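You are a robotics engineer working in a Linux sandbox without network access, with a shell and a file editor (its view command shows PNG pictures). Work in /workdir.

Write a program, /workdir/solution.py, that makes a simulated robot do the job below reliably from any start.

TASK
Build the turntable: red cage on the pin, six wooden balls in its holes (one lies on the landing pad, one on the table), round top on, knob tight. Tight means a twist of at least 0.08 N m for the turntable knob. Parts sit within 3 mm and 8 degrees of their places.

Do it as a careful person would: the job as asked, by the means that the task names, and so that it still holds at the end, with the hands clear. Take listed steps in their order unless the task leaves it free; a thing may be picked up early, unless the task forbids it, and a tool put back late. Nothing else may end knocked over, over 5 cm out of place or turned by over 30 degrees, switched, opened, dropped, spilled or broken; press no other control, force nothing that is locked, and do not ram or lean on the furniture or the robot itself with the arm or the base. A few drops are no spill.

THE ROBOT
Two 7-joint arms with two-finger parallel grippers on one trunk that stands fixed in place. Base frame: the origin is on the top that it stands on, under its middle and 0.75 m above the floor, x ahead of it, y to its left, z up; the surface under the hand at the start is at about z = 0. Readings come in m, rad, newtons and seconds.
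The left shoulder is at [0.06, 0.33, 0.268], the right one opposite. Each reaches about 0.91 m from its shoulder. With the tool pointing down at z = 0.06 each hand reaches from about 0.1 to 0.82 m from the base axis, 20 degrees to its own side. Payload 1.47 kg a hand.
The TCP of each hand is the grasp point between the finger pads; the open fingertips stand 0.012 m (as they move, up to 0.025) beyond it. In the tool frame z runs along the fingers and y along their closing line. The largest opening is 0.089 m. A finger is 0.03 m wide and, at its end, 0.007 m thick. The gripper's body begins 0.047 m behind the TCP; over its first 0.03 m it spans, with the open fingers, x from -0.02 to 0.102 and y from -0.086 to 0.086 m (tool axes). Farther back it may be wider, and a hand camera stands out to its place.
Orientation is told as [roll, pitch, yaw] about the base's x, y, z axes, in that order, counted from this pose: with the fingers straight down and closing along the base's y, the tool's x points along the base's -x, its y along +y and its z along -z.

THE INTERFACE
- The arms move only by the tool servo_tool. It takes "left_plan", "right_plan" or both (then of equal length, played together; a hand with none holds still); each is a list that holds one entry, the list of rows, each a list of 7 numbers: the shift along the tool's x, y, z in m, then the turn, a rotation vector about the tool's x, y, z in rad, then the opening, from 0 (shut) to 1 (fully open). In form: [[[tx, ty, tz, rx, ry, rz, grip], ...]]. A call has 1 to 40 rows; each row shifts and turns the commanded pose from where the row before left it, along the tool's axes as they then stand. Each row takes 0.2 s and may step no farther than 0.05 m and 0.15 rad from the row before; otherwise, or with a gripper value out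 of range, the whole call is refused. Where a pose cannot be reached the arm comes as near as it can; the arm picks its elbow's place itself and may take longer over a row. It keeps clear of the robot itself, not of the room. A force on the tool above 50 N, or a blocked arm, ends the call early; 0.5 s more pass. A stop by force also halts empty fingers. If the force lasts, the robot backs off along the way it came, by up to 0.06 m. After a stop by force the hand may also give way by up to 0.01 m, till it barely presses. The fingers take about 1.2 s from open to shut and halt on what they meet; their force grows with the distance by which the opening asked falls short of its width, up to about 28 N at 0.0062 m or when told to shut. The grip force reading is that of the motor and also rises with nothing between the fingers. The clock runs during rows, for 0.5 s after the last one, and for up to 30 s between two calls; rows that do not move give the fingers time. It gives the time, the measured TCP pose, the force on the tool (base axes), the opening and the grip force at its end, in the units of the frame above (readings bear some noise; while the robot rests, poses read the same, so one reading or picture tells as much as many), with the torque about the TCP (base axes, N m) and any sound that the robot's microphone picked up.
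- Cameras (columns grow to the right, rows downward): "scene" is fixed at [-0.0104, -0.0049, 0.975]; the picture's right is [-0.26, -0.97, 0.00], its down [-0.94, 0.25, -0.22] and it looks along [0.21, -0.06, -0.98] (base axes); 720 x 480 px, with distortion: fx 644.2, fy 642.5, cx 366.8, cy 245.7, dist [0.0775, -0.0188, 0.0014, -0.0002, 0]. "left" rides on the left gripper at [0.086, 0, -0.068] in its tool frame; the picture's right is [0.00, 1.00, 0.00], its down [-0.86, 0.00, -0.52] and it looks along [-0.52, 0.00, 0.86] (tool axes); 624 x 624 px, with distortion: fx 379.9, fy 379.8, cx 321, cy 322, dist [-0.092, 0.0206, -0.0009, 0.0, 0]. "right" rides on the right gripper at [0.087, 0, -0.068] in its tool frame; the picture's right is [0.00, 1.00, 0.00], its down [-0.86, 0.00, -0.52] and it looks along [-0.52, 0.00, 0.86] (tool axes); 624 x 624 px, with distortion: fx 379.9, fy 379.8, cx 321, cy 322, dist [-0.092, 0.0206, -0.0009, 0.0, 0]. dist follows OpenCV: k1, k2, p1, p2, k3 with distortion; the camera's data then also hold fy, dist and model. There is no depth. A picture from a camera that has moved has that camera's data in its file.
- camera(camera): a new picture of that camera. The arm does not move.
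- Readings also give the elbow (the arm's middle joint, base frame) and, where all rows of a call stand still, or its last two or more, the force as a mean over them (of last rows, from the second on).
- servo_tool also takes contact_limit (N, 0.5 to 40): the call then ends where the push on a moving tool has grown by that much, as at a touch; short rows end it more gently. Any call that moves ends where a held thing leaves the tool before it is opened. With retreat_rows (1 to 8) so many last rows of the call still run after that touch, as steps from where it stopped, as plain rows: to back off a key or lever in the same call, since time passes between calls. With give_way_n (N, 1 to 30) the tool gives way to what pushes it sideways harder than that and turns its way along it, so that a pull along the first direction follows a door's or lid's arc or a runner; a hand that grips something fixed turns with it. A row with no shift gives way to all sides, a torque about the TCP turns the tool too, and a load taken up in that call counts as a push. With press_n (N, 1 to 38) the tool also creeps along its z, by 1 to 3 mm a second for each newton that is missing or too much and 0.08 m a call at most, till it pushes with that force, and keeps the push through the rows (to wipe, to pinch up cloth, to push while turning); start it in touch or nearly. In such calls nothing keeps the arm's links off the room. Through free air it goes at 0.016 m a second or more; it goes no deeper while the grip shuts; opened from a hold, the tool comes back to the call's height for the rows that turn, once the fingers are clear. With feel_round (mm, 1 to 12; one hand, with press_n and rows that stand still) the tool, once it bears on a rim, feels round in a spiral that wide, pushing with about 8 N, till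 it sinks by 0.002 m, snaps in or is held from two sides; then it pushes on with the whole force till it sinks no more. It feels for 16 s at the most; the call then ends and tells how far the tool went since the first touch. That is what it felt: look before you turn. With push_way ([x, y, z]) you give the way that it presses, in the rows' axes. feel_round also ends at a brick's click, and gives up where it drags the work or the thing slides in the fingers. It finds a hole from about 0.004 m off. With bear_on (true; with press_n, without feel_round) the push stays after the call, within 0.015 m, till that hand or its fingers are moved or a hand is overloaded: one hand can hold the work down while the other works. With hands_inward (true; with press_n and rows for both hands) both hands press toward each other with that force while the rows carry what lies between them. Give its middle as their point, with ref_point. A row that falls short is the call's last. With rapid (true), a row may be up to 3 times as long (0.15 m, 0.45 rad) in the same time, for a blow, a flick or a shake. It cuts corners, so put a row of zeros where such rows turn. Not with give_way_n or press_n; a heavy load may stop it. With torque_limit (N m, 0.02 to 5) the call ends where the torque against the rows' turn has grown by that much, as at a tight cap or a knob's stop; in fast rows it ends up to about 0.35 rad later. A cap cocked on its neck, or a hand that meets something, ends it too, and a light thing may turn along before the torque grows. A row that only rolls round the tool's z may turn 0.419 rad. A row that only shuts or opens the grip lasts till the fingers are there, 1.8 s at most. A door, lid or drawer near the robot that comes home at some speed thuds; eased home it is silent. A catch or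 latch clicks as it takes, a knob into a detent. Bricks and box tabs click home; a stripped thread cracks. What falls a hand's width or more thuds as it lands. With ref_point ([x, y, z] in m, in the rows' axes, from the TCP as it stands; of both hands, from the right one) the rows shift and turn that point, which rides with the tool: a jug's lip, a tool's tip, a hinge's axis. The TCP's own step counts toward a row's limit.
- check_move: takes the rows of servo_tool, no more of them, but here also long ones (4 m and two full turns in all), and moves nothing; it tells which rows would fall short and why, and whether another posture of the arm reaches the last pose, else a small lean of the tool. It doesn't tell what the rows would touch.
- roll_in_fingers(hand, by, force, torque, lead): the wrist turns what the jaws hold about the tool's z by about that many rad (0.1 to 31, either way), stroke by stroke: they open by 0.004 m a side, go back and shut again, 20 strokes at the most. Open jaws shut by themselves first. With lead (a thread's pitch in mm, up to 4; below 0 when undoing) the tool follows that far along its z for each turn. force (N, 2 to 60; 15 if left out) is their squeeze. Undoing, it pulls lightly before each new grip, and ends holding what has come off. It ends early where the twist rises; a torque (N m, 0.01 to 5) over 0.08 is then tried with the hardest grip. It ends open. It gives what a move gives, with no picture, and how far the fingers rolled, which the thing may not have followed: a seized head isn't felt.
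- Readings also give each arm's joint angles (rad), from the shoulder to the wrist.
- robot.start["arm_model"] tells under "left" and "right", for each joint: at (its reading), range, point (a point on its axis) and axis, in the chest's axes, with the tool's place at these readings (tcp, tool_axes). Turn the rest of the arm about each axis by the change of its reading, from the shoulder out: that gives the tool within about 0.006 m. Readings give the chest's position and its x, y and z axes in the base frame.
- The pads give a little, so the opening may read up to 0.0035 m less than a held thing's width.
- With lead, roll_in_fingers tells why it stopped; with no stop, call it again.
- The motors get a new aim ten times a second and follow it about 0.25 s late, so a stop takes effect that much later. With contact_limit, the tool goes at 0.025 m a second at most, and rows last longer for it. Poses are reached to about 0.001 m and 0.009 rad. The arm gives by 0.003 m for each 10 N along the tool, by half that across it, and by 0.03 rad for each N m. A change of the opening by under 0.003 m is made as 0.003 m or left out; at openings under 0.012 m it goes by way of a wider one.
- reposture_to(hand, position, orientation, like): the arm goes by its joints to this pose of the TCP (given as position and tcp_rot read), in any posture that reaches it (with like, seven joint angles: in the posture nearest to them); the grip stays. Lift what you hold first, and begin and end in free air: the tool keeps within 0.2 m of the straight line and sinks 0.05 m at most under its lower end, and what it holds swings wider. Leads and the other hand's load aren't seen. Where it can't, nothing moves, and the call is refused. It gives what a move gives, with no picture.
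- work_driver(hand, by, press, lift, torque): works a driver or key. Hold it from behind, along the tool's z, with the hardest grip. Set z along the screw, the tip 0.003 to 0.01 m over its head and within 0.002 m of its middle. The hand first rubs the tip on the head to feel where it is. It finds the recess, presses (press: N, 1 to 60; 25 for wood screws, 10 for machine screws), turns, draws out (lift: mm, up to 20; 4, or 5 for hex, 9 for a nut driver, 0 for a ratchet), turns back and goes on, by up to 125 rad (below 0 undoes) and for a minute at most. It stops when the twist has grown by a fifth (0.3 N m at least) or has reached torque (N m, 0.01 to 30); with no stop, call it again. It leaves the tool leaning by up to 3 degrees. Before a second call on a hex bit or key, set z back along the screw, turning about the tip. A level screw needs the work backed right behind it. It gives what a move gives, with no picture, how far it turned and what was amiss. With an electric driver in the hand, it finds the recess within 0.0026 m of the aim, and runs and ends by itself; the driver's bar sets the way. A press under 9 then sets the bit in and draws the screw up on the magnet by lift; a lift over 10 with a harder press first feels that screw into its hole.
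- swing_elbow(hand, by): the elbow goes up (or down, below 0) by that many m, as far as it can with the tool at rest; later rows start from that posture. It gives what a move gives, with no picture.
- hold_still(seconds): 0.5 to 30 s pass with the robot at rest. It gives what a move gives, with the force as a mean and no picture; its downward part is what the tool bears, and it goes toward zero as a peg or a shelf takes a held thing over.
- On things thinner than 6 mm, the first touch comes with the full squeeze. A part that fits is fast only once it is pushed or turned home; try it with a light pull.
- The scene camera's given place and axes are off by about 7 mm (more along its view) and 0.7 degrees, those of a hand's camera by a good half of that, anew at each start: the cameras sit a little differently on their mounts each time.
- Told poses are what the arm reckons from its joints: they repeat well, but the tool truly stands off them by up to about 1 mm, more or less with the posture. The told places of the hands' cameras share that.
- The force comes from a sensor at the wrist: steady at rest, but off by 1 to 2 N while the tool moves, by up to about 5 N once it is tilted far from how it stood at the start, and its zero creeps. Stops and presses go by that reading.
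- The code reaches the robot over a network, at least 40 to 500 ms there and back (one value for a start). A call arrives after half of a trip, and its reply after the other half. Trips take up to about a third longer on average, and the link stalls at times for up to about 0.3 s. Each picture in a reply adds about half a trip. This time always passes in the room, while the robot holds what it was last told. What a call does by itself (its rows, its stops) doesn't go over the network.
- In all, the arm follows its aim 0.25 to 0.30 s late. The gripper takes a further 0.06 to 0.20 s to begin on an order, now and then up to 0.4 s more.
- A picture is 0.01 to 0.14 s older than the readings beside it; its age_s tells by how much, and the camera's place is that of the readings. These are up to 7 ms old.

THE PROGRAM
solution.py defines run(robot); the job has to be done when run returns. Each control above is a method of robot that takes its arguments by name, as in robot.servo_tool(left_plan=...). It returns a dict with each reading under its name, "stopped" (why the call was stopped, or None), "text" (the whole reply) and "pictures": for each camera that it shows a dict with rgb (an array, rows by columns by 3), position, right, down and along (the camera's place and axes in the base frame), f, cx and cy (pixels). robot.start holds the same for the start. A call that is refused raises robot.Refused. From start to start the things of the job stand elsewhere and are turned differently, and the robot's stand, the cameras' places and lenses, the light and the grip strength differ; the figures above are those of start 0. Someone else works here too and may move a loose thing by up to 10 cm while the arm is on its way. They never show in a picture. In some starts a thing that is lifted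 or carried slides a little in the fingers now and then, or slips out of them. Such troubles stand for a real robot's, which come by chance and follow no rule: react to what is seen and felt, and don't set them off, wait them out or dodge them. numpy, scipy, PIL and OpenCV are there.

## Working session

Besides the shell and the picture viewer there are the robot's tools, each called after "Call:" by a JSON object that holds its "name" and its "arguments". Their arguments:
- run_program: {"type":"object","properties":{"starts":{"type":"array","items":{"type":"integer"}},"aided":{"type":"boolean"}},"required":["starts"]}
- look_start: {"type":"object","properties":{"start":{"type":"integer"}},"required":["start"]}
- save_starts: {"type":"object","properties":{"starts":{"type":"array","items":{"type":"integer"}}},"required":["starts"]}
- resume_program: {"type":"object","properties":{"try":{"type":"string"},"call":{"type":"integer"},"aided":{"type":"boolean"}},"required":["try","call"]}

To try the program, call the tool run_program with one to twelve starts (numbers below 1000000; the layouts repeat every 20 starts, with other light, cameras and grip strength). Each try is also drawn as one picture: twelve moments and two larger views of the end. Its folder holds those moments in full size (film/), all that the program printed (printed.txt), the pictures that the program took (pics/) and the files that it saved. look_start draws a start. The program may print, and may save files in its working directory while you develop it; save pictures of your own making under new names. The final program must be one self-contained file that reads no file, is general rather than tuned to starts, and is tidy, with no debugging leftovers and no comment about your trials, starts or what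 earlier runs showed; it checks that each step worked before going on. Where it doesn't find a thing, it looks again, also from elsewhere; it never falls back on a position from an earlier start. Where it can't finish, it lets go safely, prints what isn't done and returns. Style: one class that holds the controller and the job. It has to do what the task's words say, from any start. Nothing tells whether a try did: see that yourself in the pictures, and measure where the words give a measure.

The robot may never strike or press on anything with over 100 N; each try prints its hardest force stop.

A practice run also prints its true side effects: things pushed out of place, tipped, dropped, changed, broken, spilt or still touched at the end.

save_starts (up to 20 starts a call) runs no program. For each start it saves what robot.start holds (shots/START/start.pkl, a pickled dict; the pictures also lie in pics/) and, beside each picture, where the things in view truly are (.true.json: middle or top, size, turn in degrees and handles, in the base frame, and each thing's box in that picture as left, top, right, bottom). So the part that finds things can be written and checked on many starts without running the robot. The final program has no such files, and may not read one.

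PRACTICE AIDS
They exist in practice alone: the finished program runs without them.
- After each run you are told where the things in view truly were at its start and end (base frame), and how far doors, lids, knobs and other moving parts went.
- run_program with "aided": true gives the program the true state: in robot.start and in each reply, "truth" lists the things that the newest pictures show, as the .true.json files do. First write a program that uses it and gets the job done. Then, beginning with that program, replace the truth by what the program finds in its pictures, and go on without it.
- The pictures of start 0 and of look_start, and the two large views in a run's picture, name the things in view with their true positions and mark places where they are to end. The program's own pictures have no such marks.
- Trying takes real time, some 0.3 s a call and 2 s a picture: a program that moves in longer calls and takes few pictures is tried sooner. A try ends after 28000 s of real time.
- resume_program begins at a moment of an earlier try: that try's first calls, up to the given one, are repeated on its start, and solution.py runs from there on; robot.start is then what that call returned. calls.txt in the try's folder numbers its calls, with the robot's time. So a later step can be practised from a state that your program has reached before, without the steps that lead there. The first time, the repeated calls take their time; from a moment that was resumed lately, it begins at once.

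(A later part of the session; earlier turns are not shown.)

Call:
{"name": "run_program", "arguments": {"starts": [500,502,506,507,513,517,518,519]}}

```text
start 500: the program ran to its end; ended at 679 s after 372 calls; force stops 0; side effects: none; picture: runs/021_start500/film.png
truly, at the start (base frame, m): ball cage middle [0.26, 0.048, 0.013], turned -78.0 degrees; wooden ball middle [0.212, -0.042, 0.014], turned -90.0 degrees; wooden ball middle [0.212, -0.086, 0.014], turned -90.0 degrees; wooden ball middle [0.26, -0.042, 0.014], turned 90.0 degrees; wooden ball middle [0.26, -0.086, 0.014], turned 90.0 degrees; wooden ball middle [0.445, -0.073, 0.028], turned -92.0 degrees; wooden ball middle [0.274, 0.158, 0.01], turned 93.0 degrees; round top middle [0.193, -0.379, 0.015], turned 178.0 degrees; turntable knob middle [0.319, -0.09, 0.012], turned -23.0 degrees; right arrow key middle [0.396, 0.202, 0.104], slid to -0.0 (shut 0.0, open 0.002); down arrow key middle [0.384, 0.219, 0.104], slid to -0.0 (shut 0.0, open 0.002); right shift key middle [0.408, 0.225, 0.104], slid to -0.0 (shut 0.0, open 0.002); up arrow key middle [0.373, 0.236, 0.104], slid to -0.0 (shut 0.0, open 0.002); enter key middle [0.429, 0.235, 0.104], slid to -0.0 (shut 0.0, open 0.002); slash key middle [0.39, 0.251, 0.104], slid to -0.0 (shut 0.0, open 0.002); left arrow key middle [0.361, 0.253, 0.104], slid to -0.0 (shut 0.0, open 0.002)
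truly, at the end (base frame, m): ball cage middle [0.26, -0.191, 0.047], turned -79.0 degrees; round top middle [0.26, -0.191, 0.066], turned -154.0 degrees; turntable knob middle [0.26, -0.191, 0.084], turned -164.0 degrees; left arrow key middle [0.361, 0.253, 0.104], slid to -0.0 (shut 0.0, open 0.002); space key middle [0.325, 0.305, 0.104], slid to -0.0 (shut 0.0, open 0.002); up arrow key middle [0.373, 0.236, 0.104], slid to -0.0 (shut 0.0, open 0.002); M key middle [0.361, 0.292, 0.104], slid to -0.0 (shut 0.0, open 0.002); comma key middle [0.371, 0.278, 0.104], slid to -0.0 (shut 0.0, open 0.002); N key middle [0.352, 0.306, 0.104], slid to -0.0 (shut 0.0, open 0.002); full stop key middle [0.38, 0.265, 0.104], slid to -0.0 (shut 0.0, open 0.002); down arrow key middle [0.384, 0.219, 0.104], slid to -0.0 (shut 0.0, open 0.002); slash key middle [0.39, 0.251, 0.104], slid to -0.0 (shut 0.0, open 0.002); K key middle [0.385, 0.298, 0.104], slid to -0.0 (shut 0.0, open 0.002); right arrow key middle [0.396, 0.202, 0.104], slid to -0.0 (shut 0.0, open 0.002); J key middle [0.375, 0.312, 0.104], slid to -0.0 (shut 0.0, open 0.002); L key middle [0.394, 0.284, 0.104], slid to -0.0 (shut 0.0, open 0.002)
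truly, parts that move: right arrow key slides from 0 (shut) to 2 (open) mm: -0 at the start, -0 to -0 on the way, -0 at the end; down arrow key slides from 0 (shut) to 2 (open) mm: -0 at the start, -0 to -0 on the way, -0 at the end; right shift key slides from 0 (shut) to 2 (open) mm: -0 at the start, -0 to -0 on the way, -0 at the end; up arrow key slides from 0 (shut) to 2 (open) mm: -0 at the start, -0 to -0 on the way, -0 at the end; enter key slides from 0 (shut) to 2 (open) mm: -0 at the start, -0 to -0 on the way, -0 at the end; slash key slides from 0 (shut) to 2 (open) mm: -0 at the start, -0 to -0 on the way, -0 at the end; left arrow key slides from 0 (shut) to 2 (open) mm: -0 at the start, -0 to -0 on the way, -0 at the end; space key slides from 0 (shut) to 2 (open) mm: -0 at the start, -0 to -0 on the way, -0 at the end
The turntable is built.

start 502: the program ran to its end; ended at 780 s after 417 calls; force stops 0; side effects: none; picture: runs/021_start502/film.png
truly, at the start (base frame, m): ball cage middle [0.31, 0.098, 0.013], turned -78.0 degrees; wooden ball middle [0.262, 0.008, 0.014], turned -90.0 degrees; wooden ball middle [0.262, -0.036, 0.014], turned -90.0 degrees; wooden ball middle [0.31, 0.008, 0.014], turned 90.0 degrees; wooden ball middle [0.31, -0.036, 0.014], turned 90.0 degrees; wooden ball middle [0.493, -0.016, 0.028], turned -86.0 degrees; wooden ball middle [0.344, 0.228, 0.01], turned 72.0 degrees; round top middle [0.21, -0.296, 0.012], turned 168.0 degrees; turntable knob middle [0.378, -0.032, 0.012], turned 142.0 degrees; right arrow key middle [0.446, 0.252, 0.104], slid to -0.0 (shut 0.0, open 0.002); down arrow key middle [0.434, 0.269, 0.104], slid to -0.0 (shut 0.0, open 0.002); up arrow key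 middle [0.423, 0.286, 0.104], slid to -0.0 (shut 0.0, open 0.002); right shift key middle [0.458, 0.275, 0.104], slid to -0.0 (shut 0.0, open 0.002); left arrow key middle [0.411, 0.303, 0.104], slid to -0.0 (shut 0.0, open 0.002); slash key middle [0.44, 0.301, 0.104], slid to -0.0 (shut 0.0, open 0.002); turntable stand middle [0.31, -0.14, 0.045], turned -90.0 degrees
truly, at the end (base frame, m): round top middle [0.311, -0.141, 0.066], turned 165.0 degrees; turntable knob middle [0.311, -0.141, 0.084], turned -3.0 degrees; up arrow key middle [0.423, 0.286, 0.104], slid to -0.0 (shut 0.0, open 0.002); space key middle [0.375, 0.355, 0.104], slid to -0.0 (shut 0.0, open 0.002); down arrow key middle [0.434, 0.269, 0.104], slid to -0.0 (shut 0.0, open 0.002); right arrow key middle [0.446, 0.252, 0.104], slid to -0.0 (shut 0.0, open 0.002); comma key middle [0.421, 0.328, 0.104], slid to -0.0 (shut 0.0, open 0.002); full stop key middle [0.43, 0.315, 0.104], slid to -0.0 (shut 0.0, open 0.002); slash key middle [0.44, 0.301, 0.104], slid to -0.0 (shut 0.0, open 0.002); right shift key middle [0.458, 0.275, 0.104], slid to -0.0 (shut 0.0, open 0.002); alt key middle [0.339, 0.406, 0.104], slid to -0.0 (shut 0.0, open 0.002); L key middle [0.444, 0.334, 0.104], slid to -0.0 (shut 0.0, open 0.002); K key middle [0.435, 0.348, 0.104], slid to -0.0 (shut 0.0, open 0.002); semicolon key middle [0.454, 0.321, 0.104], slid to -0.0 (shut 0.0, open 0.002); apostrophe key middle [0.463, 0.307, 0.104], slid to -0.0 (shut 0.0, open 0.002); fn key middle [0.327, 0.423, 0.104], slid to -0.0 (shut 0.0, open 0.002)
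truly, parts that move: right arrow key slides from 0 (shut) to 2 (open) mm: -0 at the start, -0 to -0 on the way, -0 at the end; down arrow key slides from 0 (shut) to 2 (open) mm: -0 at the start, -0 to -0 on the way, -0 at the end; up arrow key slides from 0 (shut) to 2 (open) mm: -0 at the start, -0 to -0 on the way, -0 at the end; right shift key slides from 0 (shut) to 2 (open) mm: -0 at the start, -0 to -0 on the way, -0 at the end; left arrow key slides from 0 (shut) to 2 (open) mm: -0 at the start, -0 to -0 on the way, -0 at the end; slash key slides from 0 (shut) to 2 (open) mm: -0 at the start, -0 to -0 on the way, -0 at the end; space key slides from 0 (shut) to 2 (open) mm: -0 at the start, -0 to -0 on the way, -0 at the end; comma key slides from 0 (shut) to 2 (open) mm: -0 at the start, -0 to -0 on the way, -0 at the end
The turntable is built.

start 506: the program ran to its end; ended at 692 s after 374 calls; force stops 0; side effects: none; picture: runs/021_start506/film.png
truly, at the start (base frame, m): ball cage middle [0.31, 0.098, 0.013], turned -78.0 degrees; wooden ball middle [0.262, 0.008, 0.014], turned -90.0 degrees; wooden ball middle [0.262, -0.036, 0.014], turned -90.0 degrees; wooden ball middle [0.31, 0.008, 0.014], turned 90.0 degrees; wooden ball middle [0.31, -0.036, 0.014], turned 90.0 degrees; wooden ball middle [0.465, -0.018, 0.028], turned -89.0 degrees; wooden ball middle [0.355, 0.254, 0.01], turned 74.0 degrees; round top middle [0.254, -0.355, 0.015], turned 92.0 degrees; turntable knob middle [0.36, -0.014, 0.012], turned -90.0 degrees; right arrow key middle [0.446, 0.252, 0.104], slid to -0.0 (shut 0.0, open 0.002); down arrow key middle [0.435, 0.269, 0.104], slid to -0.0 (shut 0.0, open 0.002); right shift key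 middle [0.458, 0.275, 0.104], slid to -0.0 (shut 0.0, open 0.002); up arrow key middle [0.423, 0.286, 0.104], slid to -0.0 (shut 0.0, open 0.002); enter key middle [0.479, 0.285, 0.104], slid to -0.0 (shut 0.0, open 0.002); slash key middle [0.44, 0.301, 0.104], slid to -0.0 (shut 0.0, open 0.002); left arrow key middle [0.411, 0.303, 0.104], slid to -0.0 (shut 0.0, open 0.002)
truly, at the end (base frame, m): ball cage middle [0.31, -0.14, 0.047], turned -79.0 degrees; round top middle [0.31, -0.141, 0.066], turned 140.0 degrees; turntable knob middle [0.31, -0.141, 0.084], turned 139.0 degrees; right arrow key middle [0.446, 0.252, 0.104], slid to -0.0 (shut 0.0, open 0.002); B key middle [0.392, 0.369, 0.104], slid to -0.0 (shut 0.0, open 0.002); right shift key middle [0.458, 0.275, 0.104], slid to -0.0 (shut 0.0, open 0.002); K key middle [0.435, 0.348, 0.104], slid to -0.0 (shut 0.0, open 0.002); J key middle [0.425, 0.362, 0.104], slid to -0.0 (shut 0.0, open 0.002); H key middle [0.415, 0.375, 0.104], slid to -0.0 (shut 0.0, open 0.002); G key middle [0.406, 0.389, 0.104], slid to -0.0 (shut 0.0, open 0.002); enter key middle [0.479, 0.285, 0.104], slid to -0.0 (shut 0.0, open 0.002); O key middle [0.46, 0.351, 0.104], slid to -0.0 (shut 0.0, open 0.002); I key middle [0.451, 0.364, 0.104], slid to -0.0 (shut 0.0, open 0.002); P key middle [0.47, 0.337, 0.104], slid to -0.0 (shut 0.0, open 0.002); U key middle [0.441, 0.378, 0.104], slid to -0.0 (shut 0.0, open 0.002); left bracket key middle [0.479, 0.323, 0.104], slid to -0.0 (shut 0.0, open 0.002)
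truly, parts that move: right arrow key slides from 0 (shut) to 2 (open) mm: -0 at the start, -0 to -0 on the way, -0 at the end; down arrow key slides from 0 (shut) to 2 (open) mm: -0 at the start, -0 to -0 on the way, -0 at the end; right shift key slides from 0 (shut) to 2 (open) mm: -0 at the start, -0 to -0 on the way, -0 at the end; up arrow key slides from 0 (shut) to 2 (open) mm: -0 at the start, -0 to -0 on the way, -0 at the end; enter key slides from 0 (shut) to 2 (open) mm: -0 at the start, -0 to -0 on the way, -0 at the end; slash key slides from 0 (shut) to 2 (open) mm: -0 at the start, -0 to -0 on the way, -0 at the end; left arrow key slides from 0 (shut) to 2 (open) mm: -0 at the start, -0 to -0 on the way, -0 at the end; space key slides from 0 (shut) to 2 (open) mm: -0 at the start, -0 to -0 on the way, -0 at the end
The turntable is built.

start 507: the program ran to its end; ended at 733 s after 370 calls; force stops 0; side effects: none; picture: runs/021_start507/film.png
truly, at the start (base frame, m): ball cage middle [0.26, 0.048, 0.013], turned -78.0 degrees; wooden ball middle [0.212, -0.042, 0.014], turned -90.0 degrees; wooden ball middle [0.212, -0.086, 0.014], turned -90.0 degrees; wooden ball middle [0.26, -0.042, 0.014], turned 90.0 degrees; wooden ball middle [0.26, -0.086, 0.014], turned 90.0 degrees; wooden ball middle [0.424, 0.007, 0.028], turned -90.0 degrees; wooden ball middle [0.266, 0.179, 0.01], turned 58.0 degrees; round top middle [0.196, -0.405, 0.015], turned -112.0 degrees; turntable knob middle [0.335, -0.073, 0.012], turned 165.0 degrees; cardboard ball run middle [0.507, -0.219, 0.105], turned -90.0 degrees; right arrow key middle [0.396, 0.202, 0.104], slid to -0.0 (shut 0.0, open 0.002); down arrow key middle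 [0.384, 0.219, 0.104], slid to -0.0 (shut 0.0, open 0.002); right shift key middle [0.408, 0.225, 0.104], slid to -0.0 (shut 0.0, open 0.002); up arrow key middle [0.373, 0.236, 0.104], slid to -0.0 (shut 0.0, open 0.002); enter key middle [0.429, 0.235, 0.104], slid to -0.0 (shut 0.0, open 0.002); slash key middle [0.39, 0.251, 0.104], slid to -0.0 (shut 0.0, open 0.002)
truly, at the end (base frame, m): ball cage middle [0.26, -0.189, 0.047], turned -79.0 degrees; round top middle [0.26, -0.19, 0.066], turned -64.0 degrees; turntable knob middle [0.26, -0.189, 0.084], turned 25.0 degrees; left arrow key middle [0.361, 0.253, 0.104], slid to -0.0 (shut 0.0, open 0.002); space key middle [0.325, 0.305, 0.104], slid to -0.0 (shut 0.0, open 0.002); up arrow key middle [0.373, 0.236, 0.104], slid to -0.0 (shut 0.0, open 0.002); M key middle [0.361, 0.292, 0.104], slid to -0.0 (shut 0.0, open 0.002); comma key middle [0.371, 0.278, 0.104], slid to -0.0 (shut 0.0, open 0.002); N key middle [0.352, 0.306, 0.104], slid to -0.0 (shut 0.0, open 0.002); full stop key middle [0.38, 0.265, 0.104], slid to -0.0 (shut 0.0, open 0.002); down arrow key middle [0.384, 0.219, 0.104], slid to -0.0 (shut 0.0, open 0.002); B key middle [0.342, 0.319, 0.104], slid to -0.0 (shut 0.0, open 0.002); slash key middle [0.39, 0.251, 0.104], slid to -0.0 (shut 0.0, open 0.002); V key middle [0.333, 0.333, 0.104], slid to -0.0 (shut 0.0, open 0.002); K key middle [0.385, 0.298, 0.104], slid to -0.0 (shut 0.0, open 0.002); J key middle [0.375, 0.312, 0.104], slid to -0.0 (shut 0.0, open 0.002)
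truly, parts that move: right arrow key slides from 0 (shut) to 2 (open) mm: -0 at the start, -0 to -0 on the way, -0 at the end; down arrow key slides from 0 (shut) to 2 (open) mm: -0 at the start, -0 to -0 on the way, -0 at the end; right shift key slides from 0 (shut) to 2 (open) mm: -0 at the start, -0 to -0 on the way, -0 at the end; up arrow key slides from 0 (shut) to 2 (open) mm: -0 at the start, -0 to -0 on the way, -0 at the end; enter key slides from 0 (shut) to 2 (open) mm: -0 at the start, -0 to -0 on the way, -0 at the end; slash key slides from 0 (shut) to 2 (open) mm: -0 at the start, -0 to -0 on the way, -0 at the end; left arrow key slides from 0 (shut) to 2 (open) mm: -0 at the start, -0 to -0 on the way, -0 at the end; space key slides from 0 (shut) to 2 (open) mm: -0 at the start, -0 to -0 on the way, -0 at the end
The turntable is built.

start 513: the program ran to its end; ended at 701 s after 369 calls; force stops 0; side effects: none; picture: runs/021_start513/film.png
truly, at the start (base frame, m): ball cage middle [0.26, 0.098, 0.013], turned -78.0 degrees; wooden ball middle [0.212, 0.008, 0.014], turned -90.0 degrees; wooden ball middle [0.212, -0.036, 0.014], turned -90.0 degrees; wooden ball middle [0.26, 0.008, 0.014], turned 90.0 degrees; wooden ball middle [0.26, -0.036, 0.014], turned 90.0 degrees; wooden ball middle [0.429, 0.013, 0.028], turned -89.0 degrees; wooden ball middle [0.285, 0.251, 0.01], turned 104.0 degrees; round top middle [0.226, -0.318, 0.018], turned 146.0 degrees; turntable knob middle [0.301, -0.038, 0.012], turned -84.0 degrees; right arrow key middle [0.396, 0.252, 0.104], slid to -0.0 (shut 0.0, open 0.002); right shift key middle [0.408, 0.275, 0.104], slid to -0.0 (shut 0.0, open 0.002); down arrow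 key middle [0.384, 0.269, 0.104], slid to -0.0 (shut 0.0, open 0.002); enter key middle [0.429, 0.285, 0.104], slid to -0.0 (shut 0.0, open 0.002); up arrow key middle [0.373, 0.286, 0.104], slid to -0.0 (shut 0.0, open 0.002); backslash key middle [0.451, 0.293, 0.104], slid to -0.0 (shut 0.0, open 0.002); slash key middle [0.39, 0.301, 0.104], slid to -0.0 (shut 0.0, open 0.002)
truly, at the end (base frame, m): ball cage middle [0.26, -0.141, 0.047], turned -73.0 degrees; round top middle [0.26, -0.14, 0.066], turned 175.0 degrees; turntable knob middle [0.26, -0.141, 0.084], turned 135.0 degrees; up arrow key middle [0.373, 0.286, 0.104], slid to -0.0 (shut 0.0, open 0.002); down arrow key middle [0.384, 0.269, 0.104], slid to -0.0 (shut 0.0, open 0.002); right arrow key middle [0.396, 0.252, 0.104], slid to -0.0 (shut 0.0, open 0.002); slash key middle [0.39, 0.301, 0.104], slid to -0.0 (shut 0.0, open 0.002); right shift key middle [0.408, 0.275, 0.104], slid to -0.0 (shut 0.0, open 0.002); space key middle [0.325, 0.355, 0.104], slid to -0.0 (shut 0.0, open 0.002); M key middle [0.361, 0.342, 0.104], slid to -0.0 (shut 0.0, open 0.002); N key middle [0.352, 0.356, 0.104], slid to -0.0 (shut 0.0, open 0.002); semicolon key middle [0.404, 0.321, 0.104], slid to -0.0 (shut 0.0, open 0.002); apostrophe key middle [0.413, 0.307, 0.104], slid to -0.0 (shut 0.0, open 0.002); L key middle [0.394, 0.334, 0.104], slid to -0.0 (shut 0.0, open 0.002); B key middle [0.342, 0.369, 0.104], slid to -0.0 (shut 0.0, open 0.002); enter key middle [0.429, 0.285, 0.104], slid to -0.0 (shut 0.0, open 0.002)
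truly, parts that move: right arrow key slides from 0 (shut) to 2 (open) mm: -0 at the start, -0 to -0 on the way, -0 at the end; right shift key slides from 0 (shut) to 2 (open) mm: -0 at the start, -0 to -0 on the way, -0 at the end; down arrow key slides from 0 (shut) to 2 (open) mm: -0 at the start, -0 to -0 on the way, -0 at the end; enter key slides from 0 (shut) to 2 (open) mm: -0 at the start, -0 to -0 on the way, -0 at the end; up arrow key slides from 0 (shut) to 2 (open) mm: -0 at the start, -0 to -0 on the way, -0 at the end; backslash key slides from 0 (shut) to 2 (open) mm: -0 at the start, -0 to -0 on the way, -0 at the end; slash key slides from 0 (shut) to 2 (open) mm: -0 at the start, -0 to -0 on the way, -0 at the end; left arrow key slides from 0 (shut) to 2 (open) mm: -0 at the start, -0 to -0 on the way, -0 at the end
The turntable is built.

start 517: the program ran to its end; ended at 179 s after 157 calls; force stops 0; side effects: none; picture: runs/021_start517/film.png
truly, at the start (base frame, m): ball cage middle [0.21, 0.048, 0.013], turned -78.0 degrees; wooden ball middle [0.162, -0.042, 0.014], turned -90.0 degrees; wooden ball middle [0.162, -0.086, 0.014], turned -90.0 degrees; wooden ball middle [0.21, -0.042, 0.014], turned 90.0 degrees; wooden ball middle [0.21, -0.086, 0.014], turned 90.0 degrees; wooden ball middle [0.39, -0.037, 0.028], turned -89.0 degrees; wooden ball middle [0.21, 0.173, 0.01], turned 121.0 degrees; round top middle [0.197, -0.379, 0.018], turned 39.0 degrees; turntable knob middle [0.26, -0.064, 0.012], turned -90.0 degrees; cardboard ball run middle [0.477, -0.262, 0.105], turned -89.0 degrees; right arrow key middle [0.346, 0.202, 0.104], slid to -0.0 (shut 0.0, open 0.002); right shift key middle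 [0.358, 0.225, 0.104], slid to -0.0 (shut 0.0, open 0.002); down arrow key middle [0.334, 0.219, 0.104], slid to -0.0 (shut 0.0, open 0.002); black banana plug middle [0.493, 0.208, 0.114], turned -55.0 degrees; enter key middle [0.379, 0.235, 0.104], slid to -0.0 (shut 0.0, open 0.002); backslash key middle [0.401, 0.243, 0.104], slid to -0.0 (shut 0.0, open 0.002)
truly, at the end (base frame, m): ball cage middle [0.21, -0.19, 0.047], turned -57.0 degrees; wooden ball middle [0.162, -0.042, 0.014], turned -90.0 degrees; wooden ball middle [0.162, -0.086, 0.014], turned -90.0 degrees; wooden ball middle [0.21, -0.042, 0.014], turned 90.0 degrees; wooden ball middle [0.21, -0.086, 0.014], turned 90.0 degrees; wooden ball middle [0.39, -0.037, 0.028], turned -89.0 degrees; wooden ball middle [0.175, -0.191, 0.048], turned 142.0 degrees; round top middle [0.197, -0.379, 0.018], turned 39.0 degrees; turntable knob middle [0.26, -0.064, 0.012], turned -90.0 degrees; left arrow key middle [0.311, 0.253, 0.104], slid to -0.0 (shut 0.0, open 0.002); up arrow key middle [0.323, 0.236, 0.104], slid to -0.0 (shut 0.0, open 0.002); full stop key middle [0.33, 0.265, 0.104], slid to -0.0 (shut 0.0, open 0.002); down arrow key middle [0.334, 0.219, 0.104], slid to -0.0 (shut 0.0, open 0.002); slash key middle [0.34, 0.251, 0.104], slid to -0.0 (shut 0.0, open 0.002); comma key middle [0.321, 0.278, 0.104], slid to -0.0 (shut 0.0, open 0.002); M key middle [0.311, 0.292, 0.104], slid to -0.0 (shut 0.0, open 0.002)
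truly, parts that move: right arrow key slides from 0 (shut) to 2 (open) mm: -0 at the start, -0 to -0 on the way, -0 at the end; right shift key slides from 0 (shut) to 2 (open) mm: -0 at the start, -0 to -0 on the way, -0 at the end; down arrow key slides from 0 (shut) to 2 (open) mm: -0 at the start, -0 to -0 on the way, -0 at the end; enter key slides from 0 (shut) to 2 (open) mm: -0 at the start, -0 to -0 on the way, -0 at the end; backslash key slides from 0 (shut) to 2 (open) mm: -0 at the start, -0 to -0 on the way, -0 at the end; left arrow key slides from 0 (shut) to 2 (open) mm: -0 at the start, -0 to -0 on the way, -0 at the end; up arrow key slides from 0 (shut) to 2 (open) mm: -0 at the start, -0 to -0 on the way, -0 at the end; full stop key slides from 0 (shut) to 2 (open) mm: -0 at the start, -0 to -0 on the way, -0 at the end
Not done: six balls in the cage, top on, knob tight (the cage is no longer seen on the pin).

start 518: the program ran to its end; ended at 418 s after 253 calls; force stops 0; side effects: none; picture: runs/021_start518/film.png
truly, at the start (base frame, m): ball cage middle [0.26, 0.048, 0.013], turned -78.0 degrees; wooden ball middle [0.212, -0.042, 0.014], turned -90.0 degrees; wooden ball middle [0.212, -0.086, 0.014], turned -90.0 degrees; wooden ball middle [0.26, -0.042, 0.014], turned 90.0 degrees; wooden ball middle [0.26, -0.086, 0.014], turned 90.0 degrees; wooden ball middle [0.427, -0.049, 0.028], turned -89.0 degrees; wooden ball middle [0.299, 0.147, 0.01], turned 72.0 degrees; round top middle [0.242, -0.379, 0.018], turned -153.0 degrees; turntable knob middle [0.31, -0.064, 0.012], turned -90.0 degrees; cardboard ball run middle [0.513, -0.274, 0.105], turned -89.0 degrees; right arrow key middle [0.396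, 0.202, 0.104], slid to -0.0 (shut 0.0, open 0.002); down arrow key middle [0.384, 0.219, 0.104], slid to -0.0 (shut 0.0, open 0.002); right shift key middle [0.408, 0.225, 0.104], slid to -0.0 (shut 0.0, open 0.002); up arrow key middle [0.373, 0.236, 0.104], slid to -0.0 (shut 0.0, open 0.002); enter key middle [0.429, 0.235, 0.104], slid to -0.0 (shut 0.0, open 0.002); slash key middle [0.39, 0.251, 0.104], slid to -0.0 (shut 0.0, open 0.002)
truly, at the end (base frame, m): ball cage middle [0.26, -0.191, 0.047], turned -78.0 degrees; wooden ball middle [0.253, -0.156, 0.048], turned 10.0 degrees; wooden ball middle [0.226, -0.18, 0.048], turned -109.0 degrees; wooden ball middle [0.233, -0.214, 0.048], turned 115.0 degrees; wooden ball middle [0.266, -0.224, 0.048], turned -157.0 degrees; wooden ball middle [0.292, -0.201, 0.048], turned -107.0 degrees; wooden ball middle [0.286, -0.167, 0.048], turned 115.0 degrees; round top middle [0.242, -0.379, 0.018], turned -153.0 degrees; turntable knob middle [0.31, -0.064, 0.012], turned -90.0 degrees; left arrow key middle [0.361, 0.253, 0.104], slid to -0.0 (shut 0.0, open 0.002); space key middle [0.325, 0.305, 0.104], slid to -0.0 (shut 0.0, open 0.002); up arrow key middle [0.373, 0.236, 0.104], slid to -0.0 (shut 0.0, open 0.002); M key middle [0.361, 0.292, 0.104], slid to -0.0 (shut 0.0, open 0.002); comma key middle [0.371, 0.278, 0.104], slid to -0.0 (shut 0.0, open 0.002); full stop key middle [0.38, 0.265, 0.104], slid to -0.0 (shut 0.0, open 0.002); down arrow key middle [0.384, 0.219, 0.104], slid to -0.0 (shut 0.0, open 0.002)
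truly, parts that move: right arrow key slides from 0 (shut) to 2 (open) mm: -0 at the start, -0 to -0 on the way, -0 at the end; down arrow key slides from 0 (shut) to 2 (open) mm: -0 at the start, -0 to -0 on the way, -0 at the end; right shift key slides from 0 (shut) to 2 (open) mm: -0 at the start, -0 to -0 on the way, -0 at the end; up arrow key slides from 0 (shut) to 2 (open) mm: -0 at the start, -0 to -0 on the way, -0 at the end; enter key slides from 0 (shut) to 2 (open) mm: -0 at the start, -0 to -0 on the way, -0 at the end; slash key slides from 0 (shut) to 2 (open) mm: -0 at the start, -0 to -0 on the way, -0 at the end; left arrow key slides from 0 (shut) to 2 (open) mm: -0 at the start, -0 to -0 on the way, -0 at the end; space key slides from 0 (shut) to 2 (open) mm: -0 at the start, -0 to -0 on the way, -0 at the end
Not done: six balls in the cage, top on, knob tight (the cage is no longer seen on the pin).

start 519: the program ran to its end; ended at 282 s after 191 calls; force stops 0; side effects: none; picture: runs/021_start519/film.png
truly, at the start (base frame, m): ball cage middle [0.21, -0.002, 0.013], turned -78.0 degrees; wooden ball middle [0.162, -0.092, 0.014], turned -90.0 degrees; wooden ball middle [0.162, -0.136, 0.014], turned -90.0 degrees; wooden ball middle [0.21, -0.092, 0.014], turned 90.0 degrees; wooden ball middle [0.21, -0.136, 0.014], turned 90.0 degrees; wooden ball middle [0.404, -0.074, 0.028], turned -89.0 degrees; wooden ball middle [0.227, 0.145, 0.01], turned 76.0 degrees; round top middle [0.232, -0.435, 0.017], turned 110.0 degrees; turntable knob middle [0.284, -0.118, 0.012], turned -172.0 degrees; black banana plug middle [0.493, 0.158, 0.114], turned -55.0 degrees; short black jumper wire middle [0.543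, 0.08, 0.06]; red banana plug middle [0.512, 0.171, 0.114], turned -55.0 degrees; green signal wire middle [0.551, 0.139, 0.097]; short white jumper wire middle [0.541, 0.078, 0.048]; green signal wire middle [0.537, 0.145, 0.088]; short green jumper wire middle [0.547, 0.073, 0.04]
truly, at the end (base frame, m): ball cage middle [0.209, -0.24, 0.047], turned -78.0 degrees; wooden ball middle [0.176, -0.229, 0.048], turned -96.0 degrees; wooden ball middle [0.21, -0.092, 0.014], turned 90.0 degrees; wooden ball middle [0.21, -0.136, 0.014], turned 90.0 degrees; wooden ball middle [0.404, -0.074, 0.028], turned -89.0 degrees; round top middle [0.232, -0.435, 0.017], turned 110.0 degrees; turntable knob middle [0.284, -0.118, 0.012], turned -172.0 degrees; turntable stand middle [0.21, -0.24, 0.045], turned -90.0 degrees; ball board middle [0.21, -0.2, 0.007], turned -90.0 degrees; blue ball middle [0.208, -0.645, 0.019], turned 90.0 degrees; green ball middle [0.19, -0.637, 0.019], turned 90.0 degrees; cardboard ball run middle [0.49, -0.3, 0.105], turned -89.0 degrees; red ball middle [0.2, -0.663, 0.019], turned 90.0 degrees; yellow ball middle [0.182, -0.655, 0.019], turned -90.0 degrees; ball dish middle [0.195, -0.65, 0.018], turned -90.0 degrees; craft stick middle [0.145, -0.55, 0.001], turned -78.0 degrees
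truly, parts that move: right shift key slides from 0 (shut) to 2 (open) mm: -0 at the start, -0 to -0 on the way, -0 at the end; enter key slides from 0 (shut) to 2 (open) mm: -0 at the start, -0 to -0 on the way, -0 at the end; right arrow key slides from 0 (shut) to 2 (open) mm: -0 at the start, -0 to -0 on the way, -0 at the end; carrying handle turns from 0 (shut) to 90 (open) degrees: 0 at the start, 0 to 0 on the way, 0 at the end; down arrow key slides from 0 (shut) to 2 (open) mm: -0 at the start, -0 to -0 on the way, -0 at the end; up arrow key slides from 0 (shut) to 2 (open) mm: -0 at the start, -0 to -0 on the way, -0 at the end; slash key slides from 0 (shut) to 2 (open) mm: -0 at the start, -0 to -0 on the way, -0 at the end; left arrow key slides from 0 (shut) to 2 (open) mm: -0 at the start, -0 to -0 on the way, -0 at the end
Not done: six balls in the cage, top on, knob tight (the cage is no longer seen on the pin).
```

```bash
cd /workdir && python3 sm.py runs/021* ; cat f.sh; cat at.sh; cat mk.sh
```

```text
021_start500 SCc+. . Bb+. b+. b+. b+. b+~. b+. Tt+. Kk+. .  | cf 0 cpu 58 pics 76 calls 372 | The turntable is built.
021_start502 SCc+ LOST@55  UNSEATED@67 . cc+. . Bb+~. b+. b+. b+. b+. b+. Tt+. Kk+. .  | cf 0 cpu 64 pics 87 calls 417 | The turntable is built.
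021_start506 SCc+. . Bb+. b+. b+. b+. b+. b+. Tt+. Kk+. .  | cf 0 cpu 59 pics 76 calls 374 | The turntable is built.
021_start507 SCc+. . Bb+. b+. b+. b+. b+. b+. Tt+. Kk+. .  | cf 0 cpu 59 pics 76 calls 370 | The turntable is built.
021_start513 SCc+. . Bb+. b+. b+. b+. b+. b+. Tt+. Kk+. .  | cf 0 cpu 64 pics 76 calls 369 | The turntable is built.
021_start517 SCc+. . Bb+ UNSEATED@154  | cf 56 cpu 17 pics 26 calls 156 | Not done: six balls in the cage, top on, knob tight (the cage is no longer seen on the pin).
021_start518 SCc+. . Bb+. b+. b+. b+. b+. b+ UNSEATED@252  | cf 0 cpu 40 pics 64 calls 253 | Not done: six balls in the cage, top on, knob tight (the cage is no longer seen on the pin).
021_start519 SCc+. . Bb+. b+ UNSEATED@189  | cf 52 cpu 24 pics 32 calls 191 | Not done: six balls in the cage, top on, knob tight (the cage is no longer seen on the pin).
awk -v a=$2 -v b=$3 '/^#/{n=substr($1,2)+0} n>=a && n<=b' runs/$1/log.txt | grep "PLAN\|STOP\|GRASP\|snap<grasp\|SPOT\|LOST\|HELD\|SEATED\|TRUTH [rtb]${4}" | sed "s/'//g; s/  */ /g; s/,//g; s/Tz.*STOP/STOP/; s/stopped in row/r/; s/(.* hand): the force on.*/touch/" | cut -c1-150; echo
# sh at.sh run pattern nlines [width]: log from the first line matching pattern
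n=$(grep -n "$2" runs/$1/log.txt | head -1 | cut -d: -f1)
awk -v n=$n 'NR>=n' runs/$1/log.txt | grep -v "TRUTH wooden" | sed "s/'//g; s/  */ /g; s/contact_limit/cl/; s/, \(mount_disc\|load_balls\|fasten_knob\|fetch\|start_knob\)//g; s/<.*<[a-z_]*//; s/j7 [-0-9.]* //; s/stopped in row \([0-9]*\) ([a-z]* hand)/r\1/; s/the force on the tool changed by.*/touch/; s/np.float64//; s/\(\.[0-9]\{4\}\)[0-9]*/\1/g; s/,//g" | cut -c1-${4:-190} | head -$3
# sh mk.sh ["'cage','ball'"]
cat main.py dev.py | sed "s/^DROPS=\[\]/DROPS=[$1]/" > solution.py; python3 -m py_compile solution.py && wc -l main.py
```

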